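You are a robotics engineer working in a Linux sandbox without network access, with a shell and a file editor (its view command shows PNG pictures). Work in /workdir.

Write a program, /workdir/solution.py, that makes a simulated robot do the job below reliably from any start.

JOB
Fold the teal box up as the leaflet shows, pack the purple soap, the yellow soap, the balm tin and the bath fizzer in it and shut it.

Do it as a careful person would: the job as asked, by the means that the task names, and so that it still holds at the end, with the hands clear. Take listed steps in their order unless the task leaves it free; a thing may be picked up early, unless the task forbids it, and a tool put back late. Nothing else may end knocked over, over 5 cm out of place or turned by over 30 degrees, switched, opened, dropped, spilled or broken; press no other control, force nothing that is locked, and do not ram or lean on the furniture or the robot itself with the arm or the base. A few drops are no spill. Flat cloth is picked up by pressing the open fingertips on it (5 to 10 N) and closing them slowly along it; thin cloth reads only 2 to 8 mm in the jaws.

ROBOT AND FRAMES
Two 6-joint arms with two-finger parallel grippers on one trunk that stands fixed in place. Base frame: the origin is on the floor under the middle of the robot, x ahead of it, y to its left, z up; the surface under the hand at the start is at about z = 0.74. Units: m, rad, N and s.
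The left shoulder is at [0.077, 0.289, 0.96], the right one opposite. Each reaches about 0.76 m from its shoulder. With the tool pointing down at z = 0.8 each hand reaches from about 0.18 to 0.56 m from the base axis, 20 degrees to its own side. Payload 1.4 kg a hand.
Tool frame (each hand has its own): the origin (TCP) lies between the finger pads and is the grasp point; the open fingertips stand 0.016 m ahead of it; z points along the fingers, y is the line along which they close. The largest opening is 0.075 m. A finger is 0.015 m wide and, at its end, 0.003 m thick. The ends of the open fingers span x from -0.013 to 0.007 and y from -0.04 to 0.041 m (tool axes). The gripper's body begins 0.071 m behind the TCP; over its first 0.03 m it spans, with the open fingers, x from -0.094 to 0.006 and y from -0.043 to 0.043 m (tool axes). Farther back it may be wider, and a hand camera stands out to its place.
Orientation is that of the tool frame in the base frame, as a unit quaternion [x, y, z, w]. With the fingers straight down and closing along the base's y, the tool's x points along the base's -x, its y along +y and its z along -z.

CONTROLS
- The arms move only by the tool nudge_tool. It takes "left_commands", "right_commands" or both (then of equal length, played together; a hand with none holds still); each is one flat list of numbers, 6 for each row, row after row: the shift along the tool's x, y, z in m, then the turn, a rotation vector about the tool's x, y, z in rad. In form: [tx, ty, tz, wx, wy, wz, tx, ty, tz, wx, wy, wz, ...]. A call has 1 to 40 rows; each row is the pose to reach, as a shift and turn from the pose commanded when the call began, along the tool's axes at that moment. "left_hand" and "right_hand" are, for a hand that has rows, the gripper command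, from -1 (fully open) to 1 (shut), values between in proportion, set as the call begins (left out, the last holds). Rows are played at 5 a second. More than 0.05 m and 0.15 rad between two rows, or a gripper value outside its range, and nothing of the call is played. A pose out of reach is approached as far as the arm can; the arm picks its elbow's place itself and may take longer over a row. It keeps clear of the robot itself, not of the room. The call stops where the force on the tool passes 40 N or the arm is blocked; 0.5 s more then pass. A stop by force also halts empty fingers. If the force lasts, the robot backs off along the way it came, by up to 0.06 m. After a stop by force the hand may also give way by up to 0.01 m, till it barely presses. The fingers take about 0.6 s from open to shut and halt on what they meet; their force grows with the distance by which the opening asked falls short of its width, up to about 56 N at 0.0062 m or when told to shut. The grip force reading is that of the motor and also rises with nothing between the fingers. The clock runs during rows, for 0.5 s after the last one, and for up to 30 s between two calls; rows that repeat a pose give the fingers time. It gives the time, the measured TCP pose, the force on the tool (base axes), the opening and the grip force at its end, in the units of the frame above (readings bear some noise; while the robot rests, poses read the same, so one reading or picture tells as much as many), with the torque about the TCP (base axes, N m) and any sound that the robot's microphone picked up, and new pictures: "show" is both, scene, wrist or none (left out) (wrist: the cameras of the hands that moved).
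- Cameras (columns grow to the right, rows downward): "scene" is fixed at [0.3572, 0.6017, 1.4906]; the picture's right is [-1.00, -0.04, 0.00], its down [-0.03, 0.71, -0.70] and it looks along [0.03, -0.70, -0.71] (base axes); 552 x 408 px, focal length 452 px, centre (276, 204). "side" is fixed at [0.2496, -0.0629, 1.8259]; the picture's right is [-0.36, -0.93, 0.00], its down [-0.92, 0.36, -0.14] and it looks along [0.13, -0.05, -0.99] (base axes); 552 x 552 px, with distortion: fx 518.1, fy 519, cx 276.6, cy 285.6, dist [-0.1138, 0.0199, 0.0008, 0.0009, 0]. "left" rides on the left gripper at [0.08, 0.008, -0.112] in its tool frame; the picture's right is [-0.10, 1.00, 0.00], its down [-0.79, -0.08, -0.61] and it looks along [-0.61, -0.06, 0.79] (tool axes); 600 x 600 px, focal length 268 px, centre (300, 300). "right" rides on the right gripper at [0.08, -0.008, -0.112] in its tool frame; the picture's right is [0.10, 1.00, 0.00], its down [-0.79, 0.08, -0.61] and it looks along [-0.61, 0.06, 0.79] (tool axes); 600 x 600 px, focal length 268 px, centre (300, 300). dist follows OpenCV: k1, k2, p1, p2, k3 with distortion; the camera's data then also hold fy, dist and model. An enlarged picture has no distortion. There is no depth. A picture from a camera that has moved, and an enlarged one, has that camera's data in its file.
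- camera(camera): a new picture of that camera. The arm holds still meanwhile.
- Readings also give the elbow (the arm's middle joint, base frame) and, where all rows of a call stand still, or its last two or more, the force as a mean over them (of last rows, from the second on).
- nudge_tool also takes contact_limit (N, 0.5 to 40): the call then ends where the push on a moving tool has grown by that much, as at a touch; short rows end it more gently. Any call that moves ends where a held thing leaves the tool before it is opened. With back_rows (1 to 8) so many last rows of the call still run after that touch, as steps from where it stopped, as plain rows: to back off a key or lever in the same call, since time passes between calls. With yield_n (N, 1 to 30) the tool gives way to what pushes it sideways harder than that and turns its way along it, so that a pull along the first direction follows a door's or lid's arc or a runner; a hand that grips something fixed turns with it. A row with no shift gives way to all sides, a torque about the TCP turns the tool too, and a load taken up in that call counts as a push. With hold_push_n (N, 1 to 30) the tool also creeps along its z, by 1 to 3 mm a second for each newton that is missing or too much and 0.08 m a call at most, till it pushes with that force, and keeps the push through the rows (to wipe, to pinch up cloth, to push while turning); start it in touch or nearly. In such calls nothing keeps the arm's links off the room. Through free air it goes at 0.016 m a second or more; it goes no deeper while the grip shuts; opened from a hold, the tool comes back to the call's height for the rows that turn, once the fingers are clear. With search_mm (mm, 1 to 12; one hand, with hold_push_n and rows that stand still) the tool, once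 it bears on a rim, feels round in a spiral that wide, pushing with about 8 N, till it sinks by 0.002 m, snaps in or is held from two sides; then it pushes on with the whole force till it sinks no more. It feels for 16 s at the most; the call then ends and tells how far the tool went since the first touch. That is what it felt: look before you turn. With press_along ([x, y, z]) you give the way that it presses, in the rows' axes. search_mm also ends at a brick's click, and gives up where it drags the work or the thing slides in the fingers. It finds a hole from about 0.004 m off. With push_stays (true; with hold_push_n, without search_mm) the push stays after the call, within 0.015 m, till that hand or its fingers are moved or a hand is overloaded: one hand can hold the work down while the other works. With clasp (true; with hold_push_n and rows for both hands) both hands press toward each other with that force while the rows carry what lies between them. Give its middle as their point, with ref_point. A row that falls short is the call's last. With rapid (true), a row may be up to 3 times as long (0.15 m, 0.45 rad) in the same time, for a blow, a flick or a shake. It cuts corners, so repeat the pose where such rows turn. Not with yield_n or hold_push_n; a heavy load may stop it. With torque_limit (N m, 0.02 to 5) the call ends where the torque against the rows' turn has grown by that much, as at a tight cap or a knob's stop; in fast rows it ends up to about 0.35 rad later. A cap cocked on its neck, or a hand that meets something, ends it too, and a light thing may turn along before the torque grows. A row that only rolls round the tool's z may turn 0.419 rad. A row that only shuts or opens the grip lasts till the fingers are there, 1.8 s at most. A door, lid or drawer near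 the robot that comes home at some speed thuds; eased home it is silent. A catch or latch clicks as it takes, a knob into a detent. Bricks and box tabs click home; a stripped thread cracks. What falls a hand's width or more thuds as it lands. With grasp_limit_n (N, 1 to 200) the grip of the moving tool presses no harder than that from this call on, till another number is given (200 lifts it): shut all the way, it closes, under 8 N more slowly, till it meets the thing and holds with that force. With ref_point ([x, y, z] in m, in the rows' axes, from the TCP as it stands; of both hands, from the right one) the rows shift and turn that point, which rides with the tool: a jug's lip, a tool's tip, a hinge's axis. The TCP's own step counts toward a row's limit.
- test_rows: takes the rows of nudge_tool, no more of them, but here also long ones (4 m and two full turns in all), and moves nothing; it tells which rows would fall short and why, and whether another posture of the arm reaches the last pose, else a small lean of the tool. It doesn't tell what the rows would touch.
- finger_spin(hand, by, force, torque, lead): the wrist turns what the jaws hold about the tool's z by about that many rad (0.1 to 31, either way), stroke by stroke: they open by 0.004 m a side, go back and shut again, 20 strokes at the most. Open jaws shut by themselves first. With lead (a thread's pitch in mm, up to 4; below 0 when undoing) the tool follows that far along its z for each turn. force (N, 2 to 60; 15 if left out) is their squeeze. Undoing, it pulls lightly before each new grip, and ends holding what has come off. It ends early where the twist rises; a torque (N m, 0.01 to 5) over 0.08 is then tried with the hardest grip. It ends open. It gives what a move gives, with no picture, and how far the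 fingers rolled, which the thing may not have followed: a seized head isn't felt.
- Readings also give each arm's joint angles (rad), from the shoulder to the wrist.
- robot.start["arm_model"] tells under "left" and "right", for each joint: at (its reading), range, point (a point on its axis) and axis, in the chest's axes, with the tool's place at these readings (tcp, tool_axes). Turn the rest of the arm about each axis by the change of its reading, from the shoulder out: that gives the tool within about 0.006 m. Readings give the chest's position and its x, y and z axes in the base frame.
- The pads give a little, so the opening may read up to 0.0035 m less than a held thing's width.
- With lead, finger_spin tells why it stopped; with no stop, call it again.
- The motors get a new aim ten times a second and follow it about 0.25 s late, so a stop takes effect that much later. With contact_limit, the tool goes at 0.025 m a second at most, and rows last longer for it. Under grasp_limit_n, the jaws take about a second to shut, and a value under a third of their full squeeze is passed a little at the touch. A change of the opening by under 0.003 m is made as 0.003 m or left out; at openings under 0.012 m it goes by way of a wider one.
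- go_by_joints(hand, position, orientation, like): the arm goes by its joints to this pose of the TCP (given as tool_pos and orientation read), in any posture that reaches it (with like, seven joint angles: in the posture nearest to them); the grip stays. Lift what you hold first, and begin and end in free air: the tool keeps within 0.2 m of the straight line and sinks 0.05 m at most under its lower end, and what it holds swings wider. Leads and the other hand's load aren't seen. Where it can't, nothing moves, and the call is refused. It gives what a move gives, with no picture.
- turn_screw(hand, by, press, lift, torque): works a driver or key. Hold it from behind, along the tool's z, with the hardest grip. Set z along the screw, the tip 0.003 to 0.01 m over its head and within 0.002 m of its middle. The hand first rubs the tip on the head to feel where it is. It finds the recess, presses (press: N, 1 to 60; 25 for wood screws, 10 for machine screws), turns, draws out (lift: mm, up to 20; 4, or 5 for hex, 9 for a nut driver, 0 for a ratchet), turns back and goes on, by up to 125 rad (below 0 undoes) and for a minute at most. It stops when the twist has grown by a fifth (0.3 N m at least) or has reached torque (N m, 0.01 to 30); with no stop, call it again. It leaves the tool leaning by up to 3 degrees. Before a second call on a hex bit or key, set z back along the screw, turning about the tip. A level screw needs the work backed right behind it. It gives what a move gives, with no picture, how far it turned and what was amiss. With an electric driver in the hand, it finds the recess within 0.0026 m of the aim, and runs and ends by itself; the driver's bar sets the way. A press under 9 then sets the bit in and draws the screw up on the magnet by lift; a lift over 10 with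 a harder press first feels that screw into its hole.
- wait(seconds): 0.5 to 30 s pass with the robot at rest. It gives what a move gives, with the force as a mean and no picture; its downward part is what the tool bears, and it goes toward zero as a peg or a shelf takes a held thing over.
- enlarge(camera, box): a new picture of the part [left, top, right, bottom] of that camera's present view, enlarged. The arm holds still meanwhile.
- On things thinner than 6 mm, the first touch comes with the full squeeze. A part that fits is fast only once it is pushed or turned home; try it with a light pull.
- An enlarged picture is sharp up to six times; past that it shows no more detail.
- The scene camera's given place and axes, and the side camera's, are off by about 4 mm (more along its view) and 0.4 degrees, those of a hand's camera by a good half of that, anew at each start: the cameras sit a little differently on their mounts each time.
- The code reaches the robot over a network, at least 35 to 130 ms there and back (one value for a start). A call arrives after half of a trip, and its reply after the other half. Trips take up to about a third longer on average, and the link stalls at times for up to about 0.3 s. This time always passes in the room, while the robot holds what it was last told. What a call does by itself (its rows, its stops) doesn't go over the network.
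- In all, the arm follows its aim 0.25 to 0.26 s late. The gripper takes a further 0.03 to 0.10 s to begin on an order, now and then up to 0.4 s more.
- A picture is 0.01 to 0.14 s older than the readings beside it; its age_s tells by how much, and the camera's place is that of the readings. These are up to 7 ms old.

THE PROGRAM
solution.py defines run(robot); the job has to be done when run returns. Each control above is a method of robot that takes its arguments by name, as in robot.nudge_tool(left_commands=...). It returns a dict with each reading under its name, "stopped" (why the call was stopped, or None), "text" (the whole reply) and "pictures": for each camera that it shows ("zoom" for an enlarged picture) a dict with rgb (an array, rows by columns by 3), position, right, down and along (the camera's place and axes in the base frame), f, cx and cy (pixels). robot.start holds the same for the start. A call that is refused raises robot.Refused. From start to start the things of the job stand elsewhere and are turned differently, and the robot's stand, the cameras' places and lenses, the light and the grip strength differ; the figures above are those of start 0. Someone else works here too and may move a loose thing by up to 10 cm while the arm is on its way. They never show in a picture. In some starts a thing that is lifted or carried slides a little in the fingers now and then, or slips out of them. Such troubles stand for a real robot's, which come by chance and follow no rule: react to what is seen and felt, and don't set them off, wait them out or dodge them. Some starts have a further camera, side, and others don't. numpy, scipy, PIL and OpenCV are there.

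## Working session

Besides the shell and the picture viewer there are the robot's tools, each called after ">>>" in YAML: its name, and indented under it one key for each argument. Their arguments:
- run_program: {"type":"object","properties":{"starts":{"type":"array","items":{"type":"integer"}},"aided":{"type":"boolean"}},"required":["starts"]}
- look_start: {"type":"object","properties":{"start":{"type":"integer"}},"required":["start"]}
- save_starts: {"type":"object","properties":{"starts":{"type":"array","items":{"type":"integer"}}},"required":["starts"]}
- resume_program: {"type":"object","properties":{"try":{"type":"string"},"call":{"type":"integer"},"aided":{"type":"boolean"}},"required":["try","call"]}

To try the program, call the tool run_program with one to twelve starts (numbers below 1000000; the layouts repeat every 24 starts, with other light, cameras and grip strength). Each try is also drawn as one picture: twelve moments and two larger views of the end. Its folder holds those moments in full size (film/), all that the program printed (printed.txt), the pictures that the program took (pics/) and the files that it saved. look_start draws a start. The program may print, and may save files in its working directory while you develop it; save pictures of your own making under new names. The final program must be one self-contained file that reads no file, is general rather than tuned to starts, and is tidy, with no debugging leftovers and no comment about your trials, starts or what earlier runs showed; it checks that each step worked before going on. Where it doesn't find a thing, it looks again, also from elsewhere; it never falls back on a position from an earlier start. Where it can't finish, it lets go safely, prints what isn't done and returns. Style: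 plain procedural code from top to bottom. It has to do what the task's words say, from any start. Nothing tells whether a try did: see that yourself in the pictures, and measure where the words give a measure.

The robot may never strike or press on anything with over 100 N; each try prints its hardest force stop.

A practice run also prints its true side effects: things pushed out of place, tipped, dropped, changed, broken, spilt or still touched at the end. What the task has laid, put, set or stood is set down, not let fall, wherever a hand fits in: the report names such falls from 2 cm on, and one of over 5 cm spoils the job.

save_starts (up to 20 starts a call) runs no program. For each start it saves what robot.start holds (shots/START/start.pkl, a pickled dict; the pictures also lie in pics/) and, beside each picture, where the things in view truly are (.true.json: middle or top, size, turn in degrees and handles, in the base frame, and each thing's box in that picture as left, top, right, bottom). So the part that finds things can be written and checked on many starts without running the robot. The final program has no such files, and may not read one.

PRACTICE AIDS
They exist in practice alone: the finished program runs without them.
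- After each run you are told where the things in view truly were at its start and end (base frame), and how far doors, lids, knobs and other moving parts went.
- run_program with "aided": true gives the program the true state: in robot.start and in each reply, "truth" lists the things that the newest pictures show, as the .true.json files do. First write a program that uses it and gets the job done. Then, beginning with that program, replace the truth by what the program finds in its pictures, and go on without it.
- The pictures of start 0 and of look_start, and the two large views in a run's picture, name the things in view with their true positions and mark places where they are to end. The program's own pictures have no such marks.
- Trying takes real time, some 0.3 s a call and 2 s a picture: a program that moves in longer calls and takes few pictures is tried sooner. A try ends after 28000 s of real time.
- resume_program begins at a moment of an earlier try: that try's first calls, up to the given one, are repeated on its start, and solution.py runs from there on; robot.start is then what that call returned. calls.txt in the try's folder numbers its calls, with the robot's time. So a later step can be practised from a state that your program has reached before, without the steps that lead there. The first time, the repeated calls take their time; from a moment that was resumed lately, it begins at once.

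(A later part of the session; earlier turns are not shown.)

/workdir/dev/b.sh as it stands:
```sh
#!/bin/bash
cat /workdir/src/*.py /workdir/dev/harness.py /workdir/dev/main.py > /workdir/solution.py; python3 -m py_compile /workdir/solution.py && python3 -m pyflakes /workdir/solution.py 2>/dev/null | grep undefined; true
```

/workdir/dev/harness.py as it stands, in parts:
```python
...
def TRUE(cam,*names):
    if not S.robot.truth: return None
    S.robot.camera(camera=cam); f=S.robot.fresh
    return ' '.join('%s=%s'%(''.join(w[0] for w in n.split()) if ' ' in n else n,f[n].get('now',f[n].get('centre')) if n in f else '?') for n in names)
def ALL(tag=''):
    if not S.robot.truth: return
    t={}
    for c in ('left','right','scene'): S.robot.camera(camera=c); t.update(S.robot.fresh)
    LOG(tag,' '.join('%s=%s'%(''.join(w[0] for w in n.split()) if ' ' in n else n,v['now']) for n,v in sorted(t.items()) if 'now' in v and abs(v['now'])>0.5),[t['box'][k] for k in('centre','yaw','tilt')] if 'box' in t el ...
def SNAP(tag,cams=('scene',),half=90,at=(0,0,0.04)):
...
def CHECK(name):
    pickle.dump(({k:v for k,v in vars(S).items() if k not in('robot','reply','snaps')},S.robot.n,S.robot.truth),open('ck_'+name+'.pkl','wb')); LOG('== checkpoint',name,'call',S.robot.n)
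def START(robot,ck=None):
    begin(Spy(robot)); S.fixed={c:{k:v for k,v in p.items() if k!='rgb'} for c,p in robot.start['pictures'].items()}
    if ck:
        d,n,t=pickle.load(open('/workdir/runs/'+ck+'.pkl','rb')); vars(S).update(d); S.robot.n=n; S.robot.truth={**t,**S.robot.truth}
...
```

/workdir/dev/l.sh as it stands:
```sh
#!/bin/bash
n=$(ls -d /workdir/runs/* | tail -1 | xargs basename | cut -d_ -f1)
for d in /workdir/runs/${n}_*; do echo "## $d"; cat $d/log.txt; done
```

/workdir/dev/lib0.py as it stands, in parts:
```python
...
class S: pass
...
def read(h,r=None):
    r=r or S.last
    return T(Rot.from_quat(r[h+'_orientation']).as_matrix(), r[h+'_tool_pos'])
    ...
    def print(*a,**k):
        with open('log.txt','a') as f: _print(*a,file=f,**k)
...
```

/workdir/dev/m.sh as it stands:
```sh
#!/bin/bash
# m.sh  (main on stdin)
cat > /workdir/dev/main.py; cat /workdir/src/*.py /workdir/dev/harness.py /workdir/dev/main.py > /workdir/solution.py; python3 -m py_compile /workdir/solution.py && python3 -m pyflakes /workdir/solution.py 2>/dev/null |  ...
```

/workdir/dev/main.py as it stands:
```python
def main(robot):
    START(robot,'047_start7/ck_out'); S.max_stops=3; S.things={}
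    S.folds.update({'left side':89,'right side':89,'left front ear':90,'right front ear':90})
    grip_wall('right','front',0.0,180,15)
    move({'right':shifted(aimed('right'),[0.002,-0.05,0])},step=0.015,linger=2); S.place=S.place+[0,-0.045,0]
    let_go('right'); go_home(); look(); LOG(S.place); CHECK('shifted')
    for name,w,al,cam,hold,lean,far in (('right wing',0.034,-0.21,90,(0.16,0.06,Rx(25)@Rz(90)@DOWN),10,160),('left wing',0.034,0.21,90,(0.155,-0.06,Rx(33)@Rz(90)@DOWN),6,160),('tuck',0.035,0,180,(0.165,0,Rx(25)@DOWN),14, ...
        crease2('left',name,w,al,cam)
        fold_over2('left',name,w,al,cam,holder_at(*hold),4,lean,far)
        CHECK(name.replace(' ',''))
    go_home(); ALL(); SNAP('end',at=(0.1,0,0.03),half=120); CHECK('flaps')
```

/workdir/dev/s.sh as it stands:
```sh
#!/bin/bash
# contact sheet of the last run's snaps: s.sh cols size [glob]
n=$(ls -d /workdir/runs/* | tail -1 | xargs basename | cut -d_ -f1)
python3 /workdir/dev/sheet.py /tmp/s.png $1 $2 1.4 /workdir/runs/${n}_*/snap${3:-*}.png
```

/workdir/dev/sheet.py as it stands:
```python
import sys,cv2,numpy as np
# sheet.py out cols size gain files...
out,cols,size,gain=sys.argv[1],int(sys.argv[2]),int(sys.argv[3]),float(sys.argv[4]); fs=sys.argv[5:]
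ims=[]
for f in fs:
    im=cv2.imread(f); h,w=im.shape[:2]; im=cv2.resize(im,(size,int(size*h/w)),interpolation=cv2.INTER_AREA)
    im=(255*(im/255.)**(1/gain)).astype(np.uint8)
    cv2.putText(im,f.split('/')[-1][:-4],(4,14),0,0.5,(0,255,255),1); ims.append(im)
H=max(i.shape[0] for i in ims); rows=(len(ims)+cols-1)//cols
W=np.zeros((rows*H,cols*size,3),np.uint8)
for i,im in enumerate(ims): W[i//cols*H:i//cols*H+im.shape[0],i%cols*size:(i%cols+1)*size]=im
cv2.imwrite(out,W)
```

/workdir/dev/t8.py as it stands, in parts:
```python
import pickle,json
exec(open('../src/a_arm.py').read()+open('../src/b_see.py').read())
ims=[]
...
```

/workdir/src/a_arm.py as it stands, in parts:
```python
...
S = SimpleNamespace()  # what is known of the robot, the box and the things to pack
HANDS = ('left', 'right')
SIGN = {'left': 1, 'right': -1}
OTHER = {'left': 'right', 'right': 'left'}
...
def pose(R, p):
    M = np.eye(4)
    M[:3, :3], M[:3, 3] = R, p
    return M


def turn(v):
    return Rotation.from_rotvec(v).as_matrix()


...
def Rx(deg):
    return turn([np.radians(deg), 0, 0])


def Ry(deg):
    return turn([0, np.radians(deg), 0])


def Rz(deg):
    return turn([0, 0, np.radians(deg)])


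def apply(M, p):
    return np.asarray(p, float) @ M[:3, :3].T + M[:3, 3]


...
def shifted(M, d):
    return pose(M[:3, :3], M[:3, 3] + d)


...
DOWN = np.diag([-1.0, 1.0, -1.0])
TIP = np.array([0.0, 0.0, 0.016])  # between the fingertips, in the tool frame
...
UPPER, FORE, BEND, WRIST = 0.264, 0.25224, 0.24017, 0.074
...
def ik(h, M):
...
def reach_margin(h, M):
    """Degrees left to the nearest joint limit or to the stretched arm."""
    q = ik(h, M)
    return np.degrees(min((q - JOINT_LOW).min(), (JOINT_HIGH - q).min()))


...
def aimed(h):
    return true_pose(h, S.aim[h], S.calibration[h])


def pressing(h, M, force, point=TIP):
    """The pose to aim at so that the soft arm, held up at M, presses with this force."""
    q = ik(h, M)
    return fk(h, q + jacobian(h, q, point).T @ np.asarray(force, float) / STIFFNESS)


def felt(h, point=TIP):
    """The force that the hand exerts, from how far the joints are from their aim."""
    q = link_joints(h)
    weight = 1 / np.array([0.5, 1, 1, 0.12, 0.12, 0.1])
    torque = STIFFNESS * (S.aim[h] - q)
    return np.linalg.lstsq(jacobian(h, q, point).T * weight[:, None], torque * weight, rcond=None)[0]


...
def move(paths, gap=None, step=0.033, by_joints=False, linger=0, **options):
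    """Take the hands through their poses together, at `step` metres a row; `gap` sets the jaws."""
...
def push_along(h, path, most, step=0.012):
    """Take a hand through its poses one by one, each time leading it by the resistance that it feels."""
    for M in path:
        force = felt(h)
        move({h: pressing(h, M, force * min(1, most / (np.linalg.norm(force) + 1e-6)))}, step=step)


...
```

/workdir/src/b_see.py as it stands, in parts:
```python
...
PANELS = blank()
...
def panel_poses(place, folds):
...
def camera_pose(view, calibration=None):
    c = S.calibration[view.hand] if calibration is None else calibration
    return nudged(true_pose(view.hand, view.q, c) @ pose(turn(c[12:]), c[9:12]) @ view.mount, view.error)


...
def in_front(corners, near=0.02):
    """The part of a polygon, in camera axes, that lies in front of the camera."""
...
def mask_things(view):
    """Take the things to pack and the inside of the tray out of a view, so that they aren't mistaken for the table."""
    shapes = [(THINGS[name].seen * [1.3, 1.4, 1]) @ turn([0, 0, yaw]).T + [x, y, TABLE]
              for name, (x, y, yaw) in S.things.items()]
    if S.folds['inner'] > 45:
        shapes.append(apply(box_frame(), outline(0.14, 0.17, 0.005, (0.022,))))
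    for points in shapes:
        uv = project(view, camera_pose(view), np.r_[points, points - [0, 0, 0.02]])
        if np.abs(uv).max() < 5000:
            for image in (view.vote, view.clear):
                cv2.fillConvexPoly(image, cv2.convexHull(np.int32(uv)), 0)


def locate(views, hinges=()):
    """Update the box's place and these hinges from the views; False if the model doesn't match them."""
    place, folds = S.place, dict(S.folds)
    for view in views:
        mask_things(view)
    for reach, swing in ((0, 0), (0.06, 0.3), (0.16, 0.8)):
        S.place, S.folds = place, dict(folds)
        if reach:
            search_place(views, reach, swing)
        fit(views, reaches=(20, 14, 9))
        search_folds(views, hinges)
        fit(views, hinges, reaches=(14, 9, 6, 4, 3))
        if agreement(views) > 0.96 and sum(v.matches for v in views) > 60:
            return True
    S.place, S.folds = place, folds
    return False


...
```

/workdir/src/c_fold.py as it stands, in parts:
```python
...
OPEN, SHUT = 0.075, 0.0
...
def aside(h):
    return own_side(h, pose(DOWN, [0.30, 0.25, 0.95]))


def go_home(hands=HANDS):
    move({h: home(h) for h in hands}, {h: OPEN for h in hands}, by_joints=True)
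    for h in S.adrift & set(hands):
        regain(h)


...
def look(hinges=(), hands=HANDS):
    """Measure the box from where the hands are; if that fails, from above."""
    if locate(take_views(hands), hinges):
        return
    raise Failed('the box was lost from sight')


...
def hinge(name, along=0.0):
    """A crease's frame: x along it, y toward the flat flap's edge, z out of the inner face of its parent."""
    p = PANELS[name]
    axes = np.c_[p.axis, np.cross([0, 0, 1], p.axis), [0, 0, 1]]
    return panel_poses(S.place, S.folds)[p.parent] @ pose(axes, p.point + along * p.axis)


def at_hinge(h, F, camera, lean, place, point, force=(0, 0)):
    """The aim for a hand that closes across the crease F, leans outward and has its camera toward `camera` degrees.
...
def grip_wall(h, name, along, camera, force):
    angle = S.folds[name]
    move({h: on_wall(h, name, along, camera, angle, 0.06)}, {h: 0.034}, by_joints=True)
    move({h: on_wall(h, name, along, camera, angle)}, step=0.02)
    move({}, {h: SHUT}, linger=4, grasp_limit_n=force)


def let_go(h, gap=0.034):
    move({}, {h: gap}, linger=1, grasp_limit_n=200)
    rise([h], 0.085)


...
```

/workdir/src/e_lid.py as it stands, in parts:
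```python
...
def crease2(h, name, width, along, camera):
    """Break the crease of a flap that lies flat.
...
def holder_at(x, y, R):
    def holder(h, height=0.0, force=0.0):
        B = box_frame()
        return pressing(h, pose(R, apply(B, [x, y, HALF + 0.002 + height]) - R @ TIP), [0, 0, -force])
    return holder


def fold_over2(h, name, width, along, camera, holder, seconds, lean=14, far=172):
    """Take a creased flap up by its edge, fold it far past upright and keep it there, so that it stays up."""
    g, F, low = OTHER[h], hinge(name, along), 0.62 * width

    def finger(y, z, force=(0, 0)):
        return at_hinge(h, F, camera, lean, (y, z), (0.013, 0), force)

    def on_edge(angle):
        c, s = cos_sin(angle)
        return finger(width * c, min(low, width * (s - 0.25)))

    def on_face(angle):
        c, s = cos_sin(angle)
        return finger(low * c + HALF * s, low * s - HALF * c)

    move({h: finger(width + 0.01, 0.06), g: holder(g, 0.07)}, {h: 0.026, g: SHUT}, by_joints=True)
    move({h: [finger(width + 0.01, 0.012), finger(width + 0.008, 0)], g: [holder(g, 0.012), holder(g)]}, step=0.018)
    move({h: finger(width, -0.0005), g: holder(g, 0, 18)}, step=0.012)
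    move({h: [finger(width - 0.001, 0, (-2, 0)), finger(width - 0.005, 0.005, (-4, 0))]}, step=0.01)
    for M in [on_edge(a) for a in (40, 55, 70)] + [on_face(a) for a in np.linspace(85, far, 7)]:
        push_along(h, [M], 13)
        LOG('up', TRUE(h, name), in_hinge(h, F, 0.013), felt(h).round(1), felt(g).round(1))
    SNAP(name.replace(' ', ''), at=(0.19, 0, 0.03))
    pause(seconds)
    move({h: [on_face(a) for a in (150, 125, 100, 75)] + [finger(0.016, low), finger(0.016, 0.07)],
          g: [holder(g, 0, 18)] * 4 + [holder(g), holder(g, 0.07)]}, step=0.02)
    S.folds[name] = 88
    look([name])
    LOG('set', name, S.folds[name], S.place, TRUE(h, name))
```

```bash
cd /workdir; cat > dev/geo.py <<'EOF'
import sys, pickle, glob
exec(''.join(open(f).read() for f in sorted(glob.glob('/workdir/src/*.py'))))
np.set_printoptions(precision=4, suppress=True, linewidth=200)
from scipy.spatial.distance import cdist
def LOG(*a): pass
def nominal(place):
    S.calibration={h:np.zeros(15) for h in HANDS}; S.place=np.array(place); S.folds={n:0.0 for n in PANELS}
def seg(a,b,r,n=6): return [(*(np.array(a)+t*(np.array(b)-np.array(a))),r) for t in np.linspace(0,1,n)]
def hand_balls(M,gap=0.0):
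    L=[]
    for y in (-0.03,0,0.03): L+=seg((-0.082,y,-0.085),(-0.006,y,-0.085),0.014,5)
    L+=seg((-0.044,0,-0.115),(-0.044,0,-0.2),0.034,4)
    L+=seg((0,0,-0.1),(0.08,0,-0.118),0.008,5)+[(0.085,0,-0.118,0.018)]
    for s in (1,-1):
        L+=seg((0.002,s*(gap/2+0.002),0.013),(-0.004,s*(gap/2+0.012),-0.05),0.003,6)+seg((-0.003,s*(gap/2+0.002),0.013),(-0.06,s*(gap/2+0.012),-0.05),0.003,8)
        L+=seg((0,s*(gap/2+0.01),-0.05),(-0.06,s*(gap/2+0.01),-0.06),0.011,4)
    L=np.array(L); L[:,:3]=apply(M,L[:,:3]); return L
def balls(h,M,gap=0.0):
    q=ik(h,M); s=SIGN[h]; A=turn([0,0,-s*q[0]]); o=np.array([0.06,0.3*s,0.96])
    a=[q[1],q[1]+q[2]-BEND,q[1]+q[2]+q[3]]; d=[A@[np.sin(t),0,np.cos(t)] for t in a]
    p0=o+A@[0.02,0,0]; p1=p0+UPPER*d[0]; p2=p1+FORE*d[1]; p3=p2+WRIST*d[2]
    fwd=A@[-np.cos(a[2]),0,np.sin(a[2])]; lat=A@[0,1,0]
    L=seg(p0,p1,0.04)+seg(p1,p2,0.035,9)+seg(p2-0.02*lat,p2+0.02*lat,0.036,3)+seg(p3,p3+0.075*fwd,0.034,4)+seg(p2,p3+0.04*fwd,0.025,4)
    return np.r_[np.array(L),hand_balls(M,gap)]
def clearance(ML,MR,gl=0.0,gr=0.0):
    a,b=balls('left',ML,gl),balls('right',MR,gr); D=cdist(a[:,:3],b[:,:3])-a[:,3:]-b[:,3]
    return D.min()
def wall_clear(M,gap=0.0,names=('front','inner','left side','right side','left back ear','right back ear')):
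    P=panel_poses(S.place,S.folds); pts=np.concatenate([apply(P[n],PANELS[n].rim) for n in names]); b=hand_balls(M,gap)
    return (cdist(pts,b[:,:3])-b[:,3]).min()
def tray():
    S.folds.update({'front':90,'top':90,'inner':90,**{h+e:90 for h in HANDS for e in (' side',' front ear',' back ear')}})
EOF
cat > /tmp/g1.py <<'EOF'
exec(open('/workdir/dev/geo.py').read())
nominal((0.376,-0.058,np.pi/2)); tray()
def finger(name,al,cam,lean,y,z): return at_hinge('left',hinge(name,al),cam,lean,(y,z),(0.013,0))
H=holder_at(0.16,0.06,Rx(25)@Rz(90)@DOWN)
print('fail',clearance(finger('right wing',-0.21,90,10,0.044,0.06),H('right',0.07),0.026))
nominal((0.373,-0.014,np.pi/2)); tray()
H=holder_at(0.16,0.04,Rx(40)@DOWN)
print('051 far',[round(clearance(at_hinge('left',hinge('right wing',-0.21),90,14,(y,z),(0.02,0)),H('right',0,18),0.04),3) for y,z in ((0.03,0.0),(0,0.022),(-0.02,0.01))],wall_clear(H('right')))
H=holder_at(0.145,-0.04,Rx(42)@DOWN)
print('051 near',[round(clearance(at_hinge('left',hinge('left wing',0.21),90,6,(y,z),(0.02,0)),H('right',0,18),0.04),3) for y,z in ((0.03,0.0),(0,0.022),(-0.02,0.01))],wall_clear(H('right')))
H=holder_at(0.15,0,Rx(35)@DOWN)
print('tuck',[round(clearance(at_hinge('left',hinge('tuck',0),180,14,(y,z),(0.02,0)),H('right',0,18),0.04),3) for y,z in ((0.03,0.0),(0,0.022),(-0.02,0.01))],wall_clear(H('right')))
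nominal((0.375,-0.05,np.pi/2)); tray()
import itertools
for name,al,lean in (('right wing',-0.215,10),('left wing',0.215,6)):
    W=[(finger(name,al,90,lean,y,z),z>0.05) for y,z in ((0.044,0.06),(0.016,0.07),(0.03,0),(-0.022,0.01))]+[(pressing('left',finger(name,al,90,lean,-0.022,0.01),hinge(name)[:3,:3]@[0,-5,-3]),False)]
    print(name,[round(reach_margin('left',M)) for M,_ in W])
    res=[]
    for x,y,cam,lx,ly in itertools.product((0.1,0.115,0.135),(-0.06,-0.03,0,0.03,0.06),range(120,331,30),(0,12,24),(-15,0,15)):
        H=holder_at(x,y,Rx(lx)@Ry(ly)@Rz(cam-180)@DOWN)
        if min(reach_margin('right',H('right',z,f)) for z,f in((0.06,0),(0,25)))<6: continue
        w=wall_clear(H('right'))
        if w<0.01: continue
        c=min(clearance(M,H('right',0.06) if up else H('right'),0.026) for M,up in W)
        res.append((round(c,3),round(w,3),x,y,cam,lx,ly))
    for x in (0.1,0.115,0.135):
        for r in sorted([r for r in res if r[2]==x])[::-1][:5]: print(r)
EOF
python3 /tmp/g1.py | sed 's/np.float64//g'
```

```text
fail -0.005760229729067451
051 far [(0.045), (0.034), (0.022)] 0.012095631196057324
051 near [(0.084), (0.082), (0.072)] 0.0027240841122299717
tuck [(0.147), (0.118), (0.098)] 0.01323078609770604
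right wing [5, 12, 20, 30, 24]
((0.043), (0.02), 0.1, 0, 120, 24, -15)
((0.043), (0.012), 0.1, 0.06, 300, 12, -15)
((0.04), (0.018), 0.1, 0, 120, 24, 0)
((0.038), (0.014), 0.1, 0.03, 120, 24, 15)
((0.037), (0.017), 0.1, 0.03, 330, 0, -15)
((0.049), (0.013), 0.115, 0.06, 270, 24, -15)
((0.047), (0.018), 0.115, 0.06, 330, 12, -15)
((0.042), (0.011), 0.115, 0.06, 300, 24, 0)
((0.04), (0.02), 0.115, 0.06, 330, 12, 0)
((0.038), (0.019), 0.115, 0.03, 330, 12, -15)
((0.063), (0.02), 0.135, 0.06, 330, 24, -15)
((0.044), (0.024), 0.135, 0.06, 300, 24, -15)
((0.042), (0.021), 0.135, 0.06, 330, 24, 0)
((0.038), (0.021), 0.135, 0.03, 330, 24, -15)
((0.036), (0.011), 0.135, 0.06, 150, 24, -15)
left wing [37, 43, 36, 46, 47]
((0.025), (0.014), 0.1, 0, 210, 24, 15)
((0.016), (0.011), 0.1, 0.03, 180, 24, 0)
((0.013), (0.011), 0.1, -0.06, 240, 12, 0)
((0.012), (0.021), 0.1, 0, 210, 24, 0)
((0.009), (0.02), 0.1, 0, 240, 24, 15)
((0.026), (0.011), 0.115, -0.06, 180, 24, -15)
((0.016), (0.02), 0.115, 0, 210, 24, 15)
((0.014), (0.011), 0.115, -0.06, 240, 24, 0)
((0.012), (0.017), 0.115, -0.03, 210, 24, 0)
((0.011), (0.013), 0.115, -0.03, 270, 24, 15)
((0.02), (0.021), 0.135, -0.06, 210, 24, 0)
((0.014), (0.02), 0.135, -0.06, 180, 24, 0)
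((0.012), (0.022), 0.135, -0.03, 180, 24, 0)
((0.008), (0.025), 0.135, 0, 210, 24, 15)
((0.008), (0.021), 0.135, -0.06, 180, 24, -15)
```

```bash
cd /workdir; grep -n "" runs/051_start7/calls.txt | sed -n '556,562p'; ls runs/051_start7/pics | sed -n '1,60p' | grep png | tr '\n' ' '
```

```text
556:556 689.5 s camera
557:557 690.5 s nudge_tool
558:558 690.6 s camera
559:559 691.6 s nudge_tool
560:560 691.8 s camera
561:561 691.9 s enlarge
562:562 696.5 s wait
580_left.png 582_left.png 591_left.png 595_left.png 596_left.png 602_left.png 604_left.png 606_left.png 609_left.png 611_left.png 613_left.png 615_left.png 617_left.png 619_left.png 621_left.png 622_zoom.png 625_left.png 626_right.png 627_left.png 629_left.png 638_left.png 643_left.png 644_left.png 650_left.png 652_left.png 654_left.png 656_left.png 658_left.png 660_left.png 662_left.png 
```

```bash
cd /workdir/runs/051_start7/pics; python3 /workdir/dev/sheet.py /tmp/s.png 3 440 1.5 606_left.png 613_left.png 621_left.png 652_left.png 658_left.png 662_left.png
```

```text
(no output)
```

View /tmp/s.png

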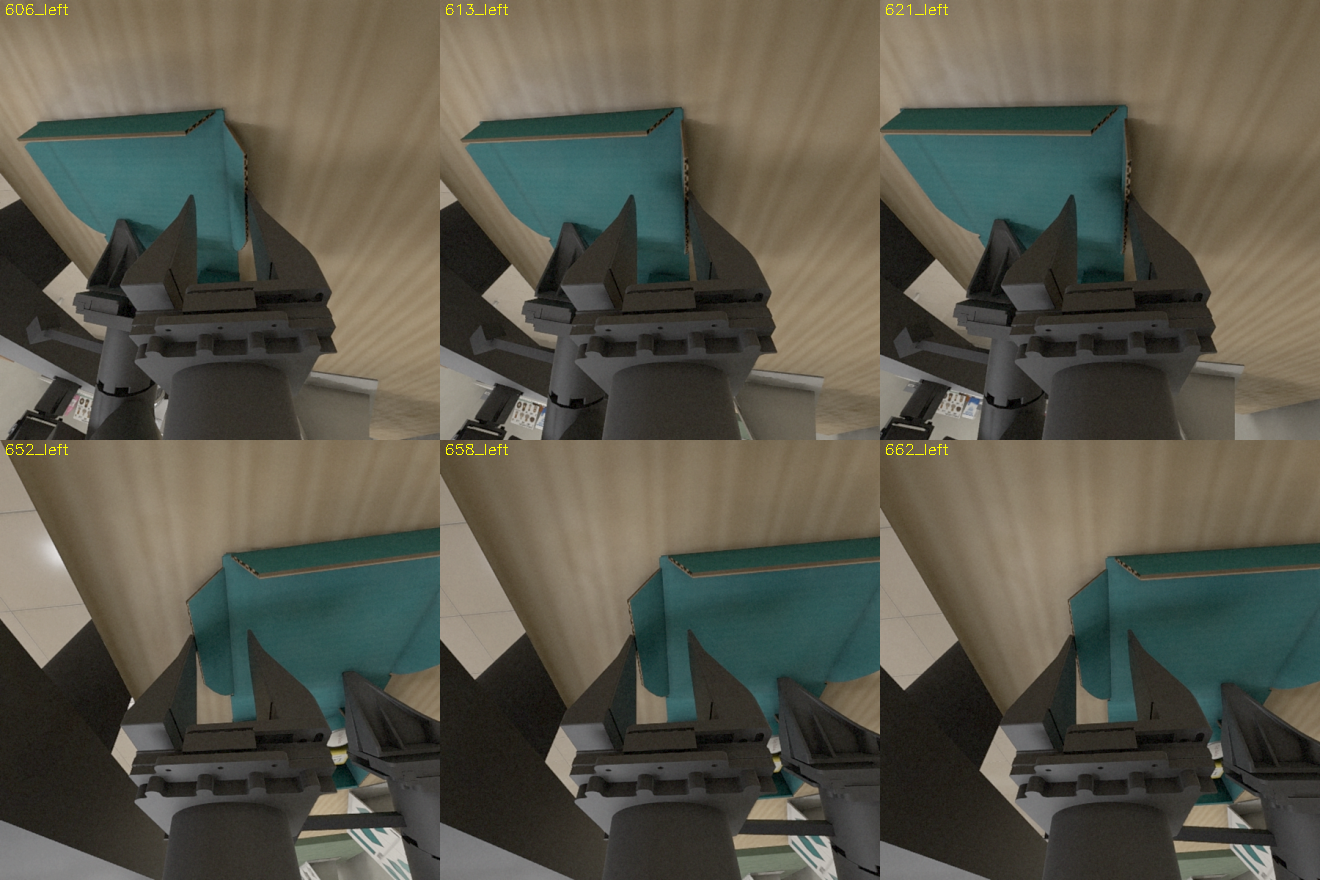

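```bash
cd /workdir; python3 - <<'EOF'
p='dev/geo.py'; s=open(p).read()
a=s.index("def hand_balls"); b=s.index("def balls(")
s=s[:a]+'''_HB={}
def hand_balls(M,gap=0.0):
    if gap not in _HB:
        L=[]
        for y in (-0.038,0,0.038):
            for z in (-0.076,-0.1): L+=seg((-0.089,y,z),(0.001,y,z),0.006,5)
        L+=seg((-0.044,0,-0.125),(-0.044,0,-0.2),0.034,4)
        L+=seg((0,0,-0.1),(0.08,0,-0.118),0.008,5)+[(0.085,0,-0.118,0.018)]
        for s in (1,-1):
            L+=seg((0.004,s*(gap/2+0.001),0.014),(0.002,s*(gap/2+0.022),-0.066),0.003,7)+seg((-0.003,s*(gap/2+0.001),0.014),(-0.088,s*(gap/2+0.022),-0.066),0.003,9)
            L+=seg((0.002,s*(gap/2+0.022),-0.066),(-0.088,s*(gap/2+0.022),-0.066),0.004,5)
        _HB[gap]=np.array(L)
    L=_HB[gap].copy(); L[:,:3]=apply(M,L[:,:3]); return L
def body_clear(h,M,gap=0.0):
    b=balls(h,M,gap)[15:]; d=np.maximum(0,np.c_[b[:,0]-0.14,np.abs(b[:,2]-0.89)-0.03]); return (np.linalg.norm(d,axis=1)-b[:,3]).min()
'''+s[b:]
open(p,'w').write(s)
EOF
cat > /tmp/g1.py <<'EOF'
exec(open('/workdir/dev/geo.py').read())
import itertools
name=sys.argv[1]; sg=1 if name=='left wing' else -1
res=[]
for bx,by in itertools.product((0.39,0.42) if sg>0 else (0.33,0.36),(-0.12,-0.06,0.0)):
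  nominal((bx,by,np.pi/2)); tray()
  for h,cam,al in (('left',90,0.225),('left',270,0.225),('right',270,0.18)):
    g=OTHER[h]
    def finger(y,z): return at_hinge(h,hinge(name,sg*al),cam,14,(y,z),(0.013,0))
    W=[(finger(y,z),z>0.05) for y,z in ((0.044,0.05),(0.016,0.055),(-0.022,0.01))]
    m=min(reach_margin(h,M) for M,_ in W); bc=min(body_clear(h,M) for M,_ in W)
    print(bx,by,h,cam,round(m),round(bc,3))
    if m<3 or bc<0.015: continue
    BW=[(balls(h,M,0.026),up) for M,up in W]
    for x,y,c,lx,ly in itertools.product((0.135,0.16) if h=='left' else (0.245,0.21),(-0.065,-0.03,0,0.03,0.065),range(120,331,30) if h=='left' else range(30,241,30),(0,14,28),(-20,0,20)):
        H=holder_at(x,y,Rx(lx*SIGN[h])@Ry(ly)@Rz(c-180)@DOWN); M0,M1=H(g),H(g,0.05)
        if min(reach_margin(g,M) for M in (M1,H(g,0,25)))<6 or body_clear(g,M0)<0.02: continue
        b0,b1=balls(g,M0),balls(g,M1)
        cl=min((cdist(a[:,:3],b[:,:3])-a[:,3:]-b[:,3]).min() for a,b in [(a,b1 if up else b0) for a,up in BW])
        if cl<0.02: continue
        w=wall_clear(M0)
        if w>0.012: res.append((round(cl,3),round(w,3),bx,by,h,cam,'|',x,y,c,lx,ly))
seen={}
for r in sorted(res)[::-1]:
    k=r[2:6]+r[7:8]; seen[k]=seen.get(k,0)+1
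    if seen[k]<=2: print(*r)
EOF
(python3 /tmp/g1.py 'left wing' > /tmp/o1 &  python3 /tmp/g1.py 'right wing' > /tmp/o2; wait); head -42 /tmp/o1; echo; head -42 /tmp/o2
```

```text
0.39 -0.12 left 90 45 0.06
0.39 -0.12 left 270 -14 0.06
0.39 -0.12 right 270 39 0.06
0.39 -0.06 left 90 33 0.06
0.39 -0.06 left 270 -1 0.06
0.39 -0.06 right 270 26 0.06
0.39 0.0 left 90 23 0.06
0.39 0.0 left 270 15 0.06
0.39 0.0 right 270 -9 0.055
0.42 -0.12 left 90 49 0.09
0.42 -0.12 left 270 -10 0.09
0.42 -0.12 right 270 38 0.09
0.42 -0.06 left 90 38 0.09
0.42 -0.06 left 270 3 0.09
0.42 -0.06 right 270 14 0.09
0.42 0.0 left 90 29 0.09
0.42 0.0 left 270 18 0.09
0.42 0.0 right 270 -9 0.081
0.079 0.023 0.39 0.0 left 270 | 0.135 -0.03 210 28 0
0.078 0.019 0.42 0.0 left 270 | 0.135 -0.065 210 28 -20
0.078 0.019 0.39 0.0 left 270 | 0.135 -0.065 210 28 -20
0.074 0.023 0.42 0.0 left 270 | 0.135 -0.065 240 28 -20
0.07 0.017 0.39 -0.12 left 90 | 0.135 -0.065 210 28 0
0.069 0.017 0.42 -0.12 left 90 | 0.135 -0.065 210 28 0
0.067 0.032 0.42 0.0 left 270 | 0.16 -0.065 240 28 -20
0.067 0.032 0.39 0.0 left 270 | 0.16 -0.065 240 28 -20
0.066 0.017 0.39 -0.06 left 90 | 0.135 -0.065 210 28 0
0.066 0.015 0.42 0.0 left 270 | 0.16 -0.065 210 28 -20
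0.066 0.015 0.39 0.0 left 270 | 0.16 -0.065 210 28 -20
0.06 0.146 0.39 -0.12 right 270 | 0.245 -0.065 120 28 0
0.059 0.159 0.39 -0.12 right 270 | 0.245 -0.065 150 28 0
0.059 0.024 0.39 -0.12 left 90 | 0.16 -0.065 210 28 0
0.059 0.014 0.39 -0.12 left 90 | 0.135 -0.03 240 28 20
0.056 0.024 0.39 -0.06 left 90 | 0.16 -0.065 210 28 0
0.054 0.159 0.42 -0.12 right 270 | 0.245 -0.065 150 28 0
0.054 0.113 0.39 -0.12 right 270 | 0.21 -0.065 120 28 0
0.054 0.024 0.42 -0.12 left 90 | 0.16 -0.065 210 28 0
0.052 0.022 0.42 -0.12 left 90 | 0.135 -0.065 240 28 0
0.051 0.146 0.42 -0.12 right 270 | 0.245 -0.065 120 28 0
0.049 0.022 0.39 -0.06 left 90 | 0.135 -0.065 240 28 0
0.048 0.102 0.39 -0.12 right 270 | 0.21 -0.065 240 0 0
0.047 0.037 0.39 -0.12 left 90 | 0.16 -0.065 240 28 0

0.33 -0.12 left 90 5 0.223
0.33 -0.12 left 270 5 0.223
0.33 -0.12 right 270 -9 0.207
0.33 -0.06 left 90 12 0.223
0.33 -0.06 left 270 14 0.223
0.33 -0.06 right 270 -9 0.181
0.33 0.0 left 90 16 0.223
0.33 0.0 left 270 18 0.223
0.33 0.0 right 270 -9 0.157
0.36 -0.12 left 90 -11 0.253
0.36 -0.12 left 270 6 0.253
0.36 -0.12 right 270 -9 0.222
0.36 -0.06 left 90 3 0.253
0.36 -0.06 left 270 10 0.253
0.36 -0.06 right 270 -9 0.196
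0.36 0.0 left 90 8 0.253
0.36 0.0 left 270 12 0.253
0.36 0.0 right 270 -9 0.173
0.13 0.024 0.36 -0.12 left 270 | 0.135 0.065 300 28 -20
0.123 0.024 0.36 -0.06 left 270 | 0.135 0.065 300 28 -20
0.116 0.036 0.36 -0.12 left 270 | 0.16 0.065 300 28 -20
0.113 0.037 0.36 -0.12 left 270 | 0.135 0.065 300 14 -20
0.105 0.019 0.36 -0.06 left 270 | 0.135 0.065 270 28 -20
0.105 0.019 0.33 -0.06 left 270 | 0.135 0.065 270 28 -20
0.105 0.019 0.33 -0.12 left 270 | 0.135 0.065 270 28 -20
0.105 0.014 0.33 -0.06 left 270 | 0.135 0.03 300 28 -20
0.105 0.014 0.33 -0.12 left 270 | 0.135 0.03 300 28 -20
0.104 0.022 0.36 0.0 left 270 | 0.135 0.065 300 28 0
0.104 0.022 0.33 0.0 left 270 | 0.135 0.065 300 28 0
0.101 0.017 0.36 0.0 left 270 | 0.135 0.065 330 28 0
0.101 0.017 0.33 0.0 left 270 | 0.135 0.065 330 28 0
0.099 0.036 0.36 -0.06 left 270 | 0.16 0.065 300 28 -20
0.097 0.037 0.36 -0.06 left 270 | 0.16 0.065 300 28 0
0.097 0.037 0.33 -0.06 left 270 | 0.16 0.065 300 28 0
0.096 0.037 0.33 -0.12 left 270 | 0.16 0.065 300 28 0
0.095 0.018 0.36 -0.12 left 270 | 0.16 0.065 270 28 -20
0.095 0.018 0.33 -0.06 left 270 | 0.16 0.065 270 28 -20
0.095 0.018 0.33 -0.12 left 270 | 0.16 0.065 270 28 -20
0.09 0.037 0.36 0.0 left 270 | 0.16 0.065 300 28 0
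0.09 0.037 0.33 0.0 left 270 | 0.16 0.065 300 28 0
0.088 0.019 0.33 -0.06 left 90 | 0.135 0.065 270 28 -20
0.088 0.019 0.33 -0.12 left 90 | 0.135 0.065 270 28 -20
```

```bash
cd /workdir; sed -i 's/holder(g, 0, 18)/holder(g, 0, 26)/g' src/e_lid.py; dev/m.sh <<'EOF'
def main(robot):
    START(robot,'053_start7/ck_shifted'); S.max_stops=3
    for name,w,al,cam,hold,lean,far in (('right wing',0.034,-0.21,270,(0.15,0.055,Rx(28)@Rz(120)@DOWN),14,160),('left wing',0.034,0.22,90,(0.155,-0.06,Rx(28)@Rz(30)@DOWN),14,160),('tuck',0.035,0,180,(0.165,0,Rx(25)@DOWN),14,165)):
        move({'left':pose(Rz(cam-180)@DOWN,(0.38,0.18,0.9))},by_joints=True)
        crease2('left',name,w,al,cam)
        fold_over2('left',name,w,al,cam,holder_at(*hold),4,lean,far)
        CHECK(name.replace(' ',''))
    go_home(); ALL(); SNAP('end',at=(0.1,0,0.03),half=120); CHECK('flaps')
EOF
```

```text
(no output)
```

>>> resume_program:
  try: "053_start7"
  call: 483
  aided: true

```text
start 7: the program ran to its end; ended at 669 s after 46 calls; force stops 0; side effects: none; picture: runs/054_start7/film.png
truly, at the start (base frame, m): teal box middle [0.338, -0.02, 0.741], turned -121.0 degrees; purple soap middle [0.295, 0.186, 0.751], turned -87.0 degrees; teal box inside top [0.339, -0.021, 0.743], turned -121.0 degrees; yellow soap middle [0.467, -0.314, 0.751], turned 113.0 degrees; balm tin middle [0.441, 0.221, 0.75], turned -100.0 degrees; bath fizzer middle [0.371, -0.275, 0.752], turned 64.0 degrees; teal box wall top middle [0.232, 0.043, 0.741], turned to -0.0 degrees (shut 90.0, open 0.0); teal box front wall middle [0.253, 0.031, 0.741], turned to -0.0 degrees (shut 90.0, open 0.0); teal box inner wall middle [0.211, 0.056, 0.741], turned to 0.0 degrees (shut 90.0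, open 0.0); teal box left front ear middle [0.31, 0.128, 0.741], turned to -0.0 degrees (shut 90.0, open 0.0); teal box left side middle [0.396, 0.077, 0.741], turned to 0.0 degrees (shut 90.0, open 0.0); teal box right front ear middle [0.193, -0.065, 0.741], turned to -0.0 degrees (shut 90.0, open 0.0); teal box right side middle [0.279, -0.117, 0.741], turned to 0.0 degrees (shut 90.0, open 0.0); teal box right back ear middle [0.363, -0.167, 0.741], turned to 0.0 degrees (shut 90.0, open 0.0); teal box back wall middle [0.422, -0.071, 0.741], turned to -0.0 degrees (shut 90.0, open 0.0); teal box left back ear middle [0.479, 0.026, 0.741], turned to 0.0 degrees (shut 90.0, open 0.0)
truly, at the end (base frame, m): teal box middle [0.377, -0.057, 0.741], turned 2.0 degrees; purple soap middle [0.338, -0.024, 0.754], turned 3.0 degrees; teal box inside top [0.377, -0.055, 0.743], turned 2.0 degrees; yellow soap middle [0.416, -0.074, 0.754], turned -177.0 degrees; balm tin middle [0.419, -0.019, 0.753], turned -76.0 degrees; bath fizzer middle [0.338, -0.079, 0.755], turned 60.0 degrees; teal box right lid wing middle [0.456, 0.14, 0.758], turned to 91.8 degrees (shut 90.0, open 0.0); teal box left back ear middle [0.307, 0.016, 0.763], turned to 85.4 degrees (shut 90.0, open 0.0); teal box left lid wing middle [0.267, 0.133, 0.742], turned to 0.2 degrees (shut 90.0, open 0.0); teal box back wall middle [0.373, 0.041, 0.741], turned to -0.0 degrees (shut 90.0, open 0.0); teal box lid middle [0.37, 0.134, 0.741], turned to 0.0 degrees (shut 90.0, open 0.0); teal box lid flap middle [0.367, 0.223, 0.742], turned to 0.1 degrees (shut 90.0, open 0.0); teal box right back ear middle [0.442, 0.021, 0.763], turned to 85.2 degrees (shut 90.0, open 0.0); teal box left side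 middle [0.285, -0.06, 0.763], turned to 89.1 degrees (shut 90.0, open 0.0); teal box right side middle [0.469, -0.053, 0.763], turned to 89.1 degrees (shut 90.0, open 0.0); teal box wall top middle [0.38, -0.13, 0.785], turned to 88.2 degrees (shut 90.0, open 0.0)
truly, parts that move: teal box wall top turns from 90 (shut) to 0 (open) degrees: -0 at the start, -0 to 89.5 on the way, 88.2 at the end; teal box front wall turns from 90 (shut) to 0 (open) degrees: -0 at the start, -0 to 89.4 on the way, 89.3 at the end; teal box inner wall turns from 90 (shut) to 0 (open) degrees: 0 at the start, 0 to 91.2 on the way, 90.8 at the end; teal box left front ear turns from 90 (shut) to 0 (open) degrees: -0 at the start, -0 to -0 on the way, -0 at the end; teal box left side turns from 90 (shut) to 0 (open) degrees: 0 at the start, 0 to 89.2 on the way, 89.1 at the end; teal box right front ear turns from 90 (shut) to 0 (open) degrees: -0 at the start, -0 to -0 on the way, -0 at the end; teal box right side turns from 90 (shut) to 0 (open) degrees: 0 at the start, 0 to 89.2 on the way, 89.1 at the end; teal box right back ear turns from 90 (shut) to 0 (open) degrees: 0 at the start, 0 to 85.2 on the way, 85.2 at the end
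```

```bash
cd /workdir; dev/l.sh; dev/s.sh 2 500
```

```text
## /workdir/runs/054_start7
633 right wing 0.058 rw=32.0
637 !!LOOK True 0.996 [66] call 499
637 creased 7.055 rw=9.3
650 up rw=24.3 [0.0263 0.0083] [-4.3  0.4  1.8] [  1.4   0.  -25.2]
651 up rw=37.4 [0.022  0.0152] [-4.8  0.7  3.1] [  1.4   0.  -25.2]
652 up rw=54.6 [0.0144 0.0228] [-4.9  0.4  2.3] [  1.4   0.  -25.2]
653 up rw=65.6 [0.0084 0.0259] [-5.5 -0.1  0.4] [  1.4   0.  -25.2]
654 up rw=78.2 [0.0007 0.0255] [-5.9 -0.4 -0.8] [  1.4   0.  -25.2]
655 up rw=82.1 [-0.0017  0.0225] [-6.7 -0.2 -1. ] [  1.4   0.  -25.2]
656 up rw=104.6 [-0.0111  0.0216] [-6.9 -0.1 -1.6] [  1.4   0.  -25.2]
657 up rw=130.7 [-0.0205  0.0176] [-6.4  0.1 -1.9] [  1.4   0.  -25.2]
658 up rw=149.9 [-0.0256  0.0121] [-5.7  0.6 -1.4] [  1.4   0.  -25.2]
659 up rw=157.2 [-0.0276  0.0097] [-5.   0.8 -1.5] [  1.4   0.  -25.2]
668 !!LOOK False 0 [101, 94] call 529
668 Traceback (most recent call last):
  File "solution.py", line 1326, in run
    try: main(robot)
         ~~~~^^^^^^^
  File "solution.py", line 1354, in main
    fold_over2('left',name,w,al,cam,holder_at(*hold),4,lean,far)
    ~~~~~~~~~~^^^^^^^^^^^^^^^^^^^^^^^^^^^^^^^^^^^^^^^^^^^^^^^^^^
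  File "solution.py", line 1277, in fold_over2
    look([name])
    ~~~~^^^^^^^^
  File "solution.py", line 707, in look
    raise Failed('the box was lost from sight')
<run_path>.Failed: the box was lost from sight
```

```bash
cd /workdir; python3 dev/lk.py runs/054_start7/look*.pkl
```

```text
[ 0.3765 -0.0574  1.5993] {'front': 90, 'top': 90, 'inner': 89, 'left side': 89, 'left front ear': 90, 'left back ear': 87, 'right side': 89, 'right front ear': 90, 'right back ear': 80, 'right wing': 88} ['right wing']
[ 0.3761 -0.0555  1.5997]
[ 0.377  -0.0575  1.599 ] {'right wing': 97} 0.9506126954092895 [101, 94]
```

View /tmp/s.png

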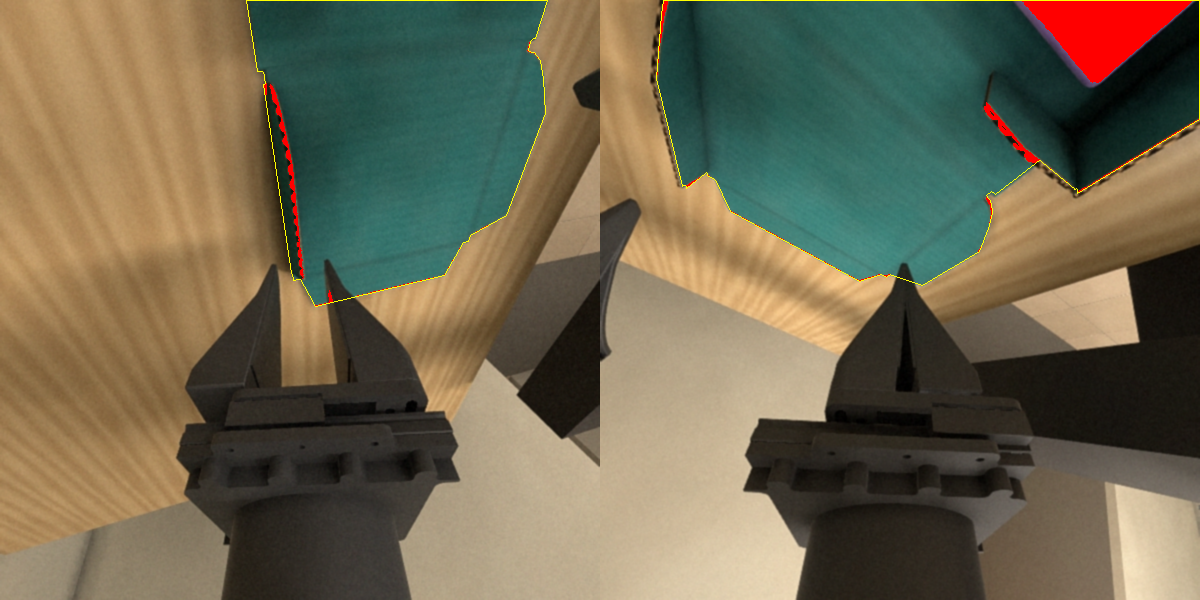

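```bash
cd /workdir; python3 - <<'EOF'
p='src/b_see.py'; s=open(p).read()
old=s[s.index("    for points in shapes:"):s.index("def locate(")]
new='''    inverse = np.linalg.inv(camera_pose(view))
    for points in shapes:
        d = in_front(apply(inverse, np.r_[points, points - [0, 0, 0.02]]))
        if len(d) > 2:
            hull = cv2.convexHull(np.int32(d[:, :2] / d[:, 2:] * view.f + view.centre))
            for image in (view.vote, view.clear):
                cv2.fillConvexPoly(image, hull, 0)


'''
s=s.replace(old,new); open(p,'w').write(s)
EOF
dev/b.sh
```

```text
(no output)
```

>>> resume_program:
  try: "053_start7"
  call: 483
  aided: true

```text
start 7: the program ran to its end; ended at 671 s after 48 calls; force stops 0; side effects: none; picture: runs/055_start7/film.png
truly, at the start (base frame, m): teal box middle [0.338, -0.02, 0.741], turned -121.0 degrees; purple soap middle [0.295, 0.186, 0.751], turned -87.0 degrees; teal box inside top [0.339, -0.021, 0.743], turned -121.0 degrees; yellow soap middle [0.467, -0.314, 0.751], turned 113.0 degrees; balm tin middle [0.441, 0.221, 0.75], turned -100.0 degrees; bath fizzer middle [0.371, -0.275, 0.752], turned 64.0 degrees; teal box wall top middle [0.232, 0.043, 0.741], turned to -0.0 degrees (shut 90.0, open 0.0); teal box front wall middle [0.253, 0.031, 0.741], turned to -0.0 degrees (shut 90.0, open 0.0); teal box inner wall middle [0.211, 0.056, 0.741], turned to 0.0 degrees (shut 90.0, open 0.0); teal box left front ear middle [0.31, 0.128, 0.741], turned to -0.0 degrees (shut 90.0, open 0.0); teal box left side middle [0.396, 0.077, 0.741], turned to 0.0 degrees (shut 90.0, open 0.0); teal box right front ear middle [0.193, -0.065, 0.741], turned to -0.0 degrees (shut 90.0,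 open 0.0); teal box right side middle [0.279, -0.117, 0.741], turned to 0.0 degrees (shut 90.0, open 0.0); teal box right back ear middle [0.363, -0.167, 0.741], turned to 0.0 degrees (shut 90.0, open 0.0); teal box back wall middle [0.422, -0.071, 0.741], turned to -0.0 degrees (shut 90.0, open 0.0); teal box left back ear middle [0.479, 0.026, 0.741], turned to 0.0 degrees (shut 90.0, open 0.0)
truly, at the end (base frame, m): teal box middle [0.377, -0.057, 0.741], turned 2.0 degrees; purple soap middle [0.339, -0.024, 0.754], turned 3.0 degrees; teal box inside top [0.377, -0.055, 0.743], turned 2.0 degrees; yellow soap middle [0.416, -0.074, 0.754], turned -178.0 degrees; balm tin middle [0.419, -0.019, 0.753], turned -76.0 degrees; bath fizzer middle [0.338, -0.079, 0.755], turned 60.0 degrees; teal box left back ear middle [0.307, 0.016, 0.763], turned to 85.4 degrees (shut 90.0, open 0.0); teal box left lid wing middle [0.267, 0.134, 0.742], turned to 0.2 degrees (shut 90.0, open 0.0); teal box right lid wing middle [0.457, 0.14, 0.758], turned to 90.9 degrees (shut 90.0, open 0.0); teal box back wall middle [0.374, 0.042, 0.741], turned to -0.0 degrees (shut 90.0, open 0.0); teal box lid middle [0.371, 0.135, 0.741], turned to 0.0 degrees (shut 90.0, open 0.0); teal box lid flap middle [0.368, 0.223, 0.742], turned to 0.1 degrees (shut 90.0, open 0.0); teal box left side middle [0.285, -0.06, 0.763], turned to 89.1 degrees (shut 90.0, open 0.0); teal box right back ear middle [0.442, 0.021, 0.763], turned to 85.2 degrees (shut 90.0, open 0.0); teal box right side middle [0.469, -0.053, 0.763], turned to 89.1 degrees (shut 90.0, open 0.0); teal box wall top middle [0.38, -0.13, 0.785], turned to 88.2 degrees (shut 90.0, open 0.0)
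truly, parts that move: teal box wall top turns from 90 (shut) to 0 (open) degrees: -0 at the start, -0 to 88.2 on the way, 88.2 at the end; teal box front wall turns from 90 (shut) to 0 (open) degrees: -0 at the start, -0 to 89.3 on the way, 89.3 at the end; teal box inner wall turns from 90 (shut) to 0 (open) degrees: 0 at the start, 0 to 90.8 on the way, 90.8 at the end; teal box left front ear turns from 90 (shut) to 0 (open) degrees: -0 at the start, -0 to -0 on the way, -0 at the end; teal box left side turns from 90 (shut) to 0 (open) degrees: 0 at the start, 0 to 89.2 on the way, 89.1 at the end; teal box right front ear turns from 90 (shut) to 0 (open) degrees: -0 at the start, -0 to -0 on the way, -0 at the end; teal box right side turns from 90 (shut) to 0 (open) degrees: 0 at the start, 0 to 89.1 on the way, 89.1 at the end; teal box right back ear turns from 90 (shut) to 0 (open) degrees: 0 at the start, 0 to 85.2 on the way, 85.2 at the end
```

```bash
cd /workdir; dev/l.sh | tail -n +14; dev/s.sh 2 500
```

```text
658 up rw=155.4 [-0.027   0.0101] [-3.2  0.4 -2.7] [  1.3  -0.2 -25.2]
668 set right wing 95.378 [ 0.3758 -0.0564  1.5903] rw=90.9
668 == checkpoint rightwing call 530
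668 !!STOP 531 None ['ached as far as the arm can: row 12 (row 12: the arm would meet the other arm; short by 0.005 m and 0.087 rad)']
671 Traceback (most recent call last):
  File "solution.py", line 1328, in run
    try: main(robot)
         ~~~~^^^^^^^
  File "solution.py", line 1354, in main
    move({'left':pose(Rz(cam-180)@DOWN,(0.38,0.18,0.9))},by_joints=True)
    ~~~~^^^^^^^^^^^^^^^^^^^^^^^^^^^^^^^^^^^^^^^^^^^^^^^^^^^^^^^^^^^^^^^^
  File "solution.py", line 217, in move
    play_rows({h: r + r[-1:] * linger for h, r in rows.items()}, gap, options)
    ~~~~~~~~~^^^^^^^^^^^^^^^^^^^^^^^^^^^^^^^^^^^^^^^^^^^^^^^^^^^^^^^^^^^^^^^^^
  File "solution.py", line 1339, in play_rows
    _play(rows, gap, options)
    ~~~~~^^^^^^^^^^^^^^^^^^^^
  File "solution.py", line 199, in play_rows
    raise Failed('a move was cut short')
<run_path>.Failed: a move was cut short
```

```bash
cd /workdir; cat >> src/e_lid.py <<'EOF'


LID = ('back wall', 'lid', 'tuck', 'left wing', 'right wing')


def swung(grip, name, angle):
    """A grip on the tuck, carried round a crease by this angle while the hand turns only by a third of it."""
    F = hinge(name)
    tip = apply(F @ pose(Rx(angle), 0) @ np.linalg.inv(F), apply(grip, TIP))
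    R = turn(np.radians(angle / 3) * F[:3, 0]) @ grip[:3, :3]
    return pose(R, tip - R @ TIP)


def crease_lid():
    """Lift the lid by its tuck twice: to break the crease of the back wall, then the lid's own."""
    move({'right': aside('right')}, by_joints=True)
    grip_wall('left', 'tuck', 0, 180, 20)
    grip = aimed('left')
    grip_wall('right', 'left side', 0.045, 270, 20)
    move({'right': pressing('right', aimed('right'), (0, 0, -6))}, step=0.01)
    for a in (10, 20, 30, 38):
        push_along('left', [swung(grip, 'back', a)], 5, 0.015)
        LOG(a, TRUE('left', *LID), felt('left').round(1), felt('right').round(1))
    move({'left': [swung(grip, 'back', a) for a in (25, 12, 0)]}, step=0.02)
    let_go('right')
    holder = holder_at(0.108, 0, Rx(25) @ DOWN)
    move({'right': holder('right', 0.07)}, {'right': SHUT}, by_joints=True)
    move({'right': [holder('right', 0.012), holder('right'), holder('right', 0, 16)]}, step=0.015)
    for a in (10, 20, 30, 40, 50):
        push_along('left', [swung(grip, 'lid', a)], 5, 0.015)
        LOG(a, TRUE('left', *LID), felt('left').round(1), felt('right').round(1))
    move({'left': [swung(grip, 'lid', a) for a in (40, 30)], 'right': [holder('right'), holder('right', 0.08)]}, step=0.02)
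    move({}, {'left': 0.05}, linger=2, grasp_limit_n=200)
    move({'left': shifted(aimed('left'), [0, 0, 0.06])})
    LOG('free', TRUE('left', *LID))
EOF
dev/m.sh <<'EOF'
def main(robot):
    START(robot,'055_start7/ck_rightwing'); S.max_stops=3
    for name,w,al,cam,hold,lean,far in (('left wing',0.034,0.22,90,(0.155,-0.06,Rx(28)@Rz(30)@DOWN),14,160),('tuck',0.035,0,180,(0.165,0,Rx(25)@DOWN),14,172)):
        move({'right':aside('right')},by_joints=True)
        crease2('left',name,w,al,cam)
        fold_over2('left',name,w,al,cam,holder_at(*hold),4,lean,far)
        CHECK(name.replace(' ',''))
    go_home(); ALL(); SNAP('end',at=(0.1,0,0.03),half=120); look(['tuck']); CHECK('flaps')
    crease_lid(); ALL(); SNAP('lid',at=(0.1,0,0.03),half=120); CHECK('lid')
EOF
```

```text
(no output)
```

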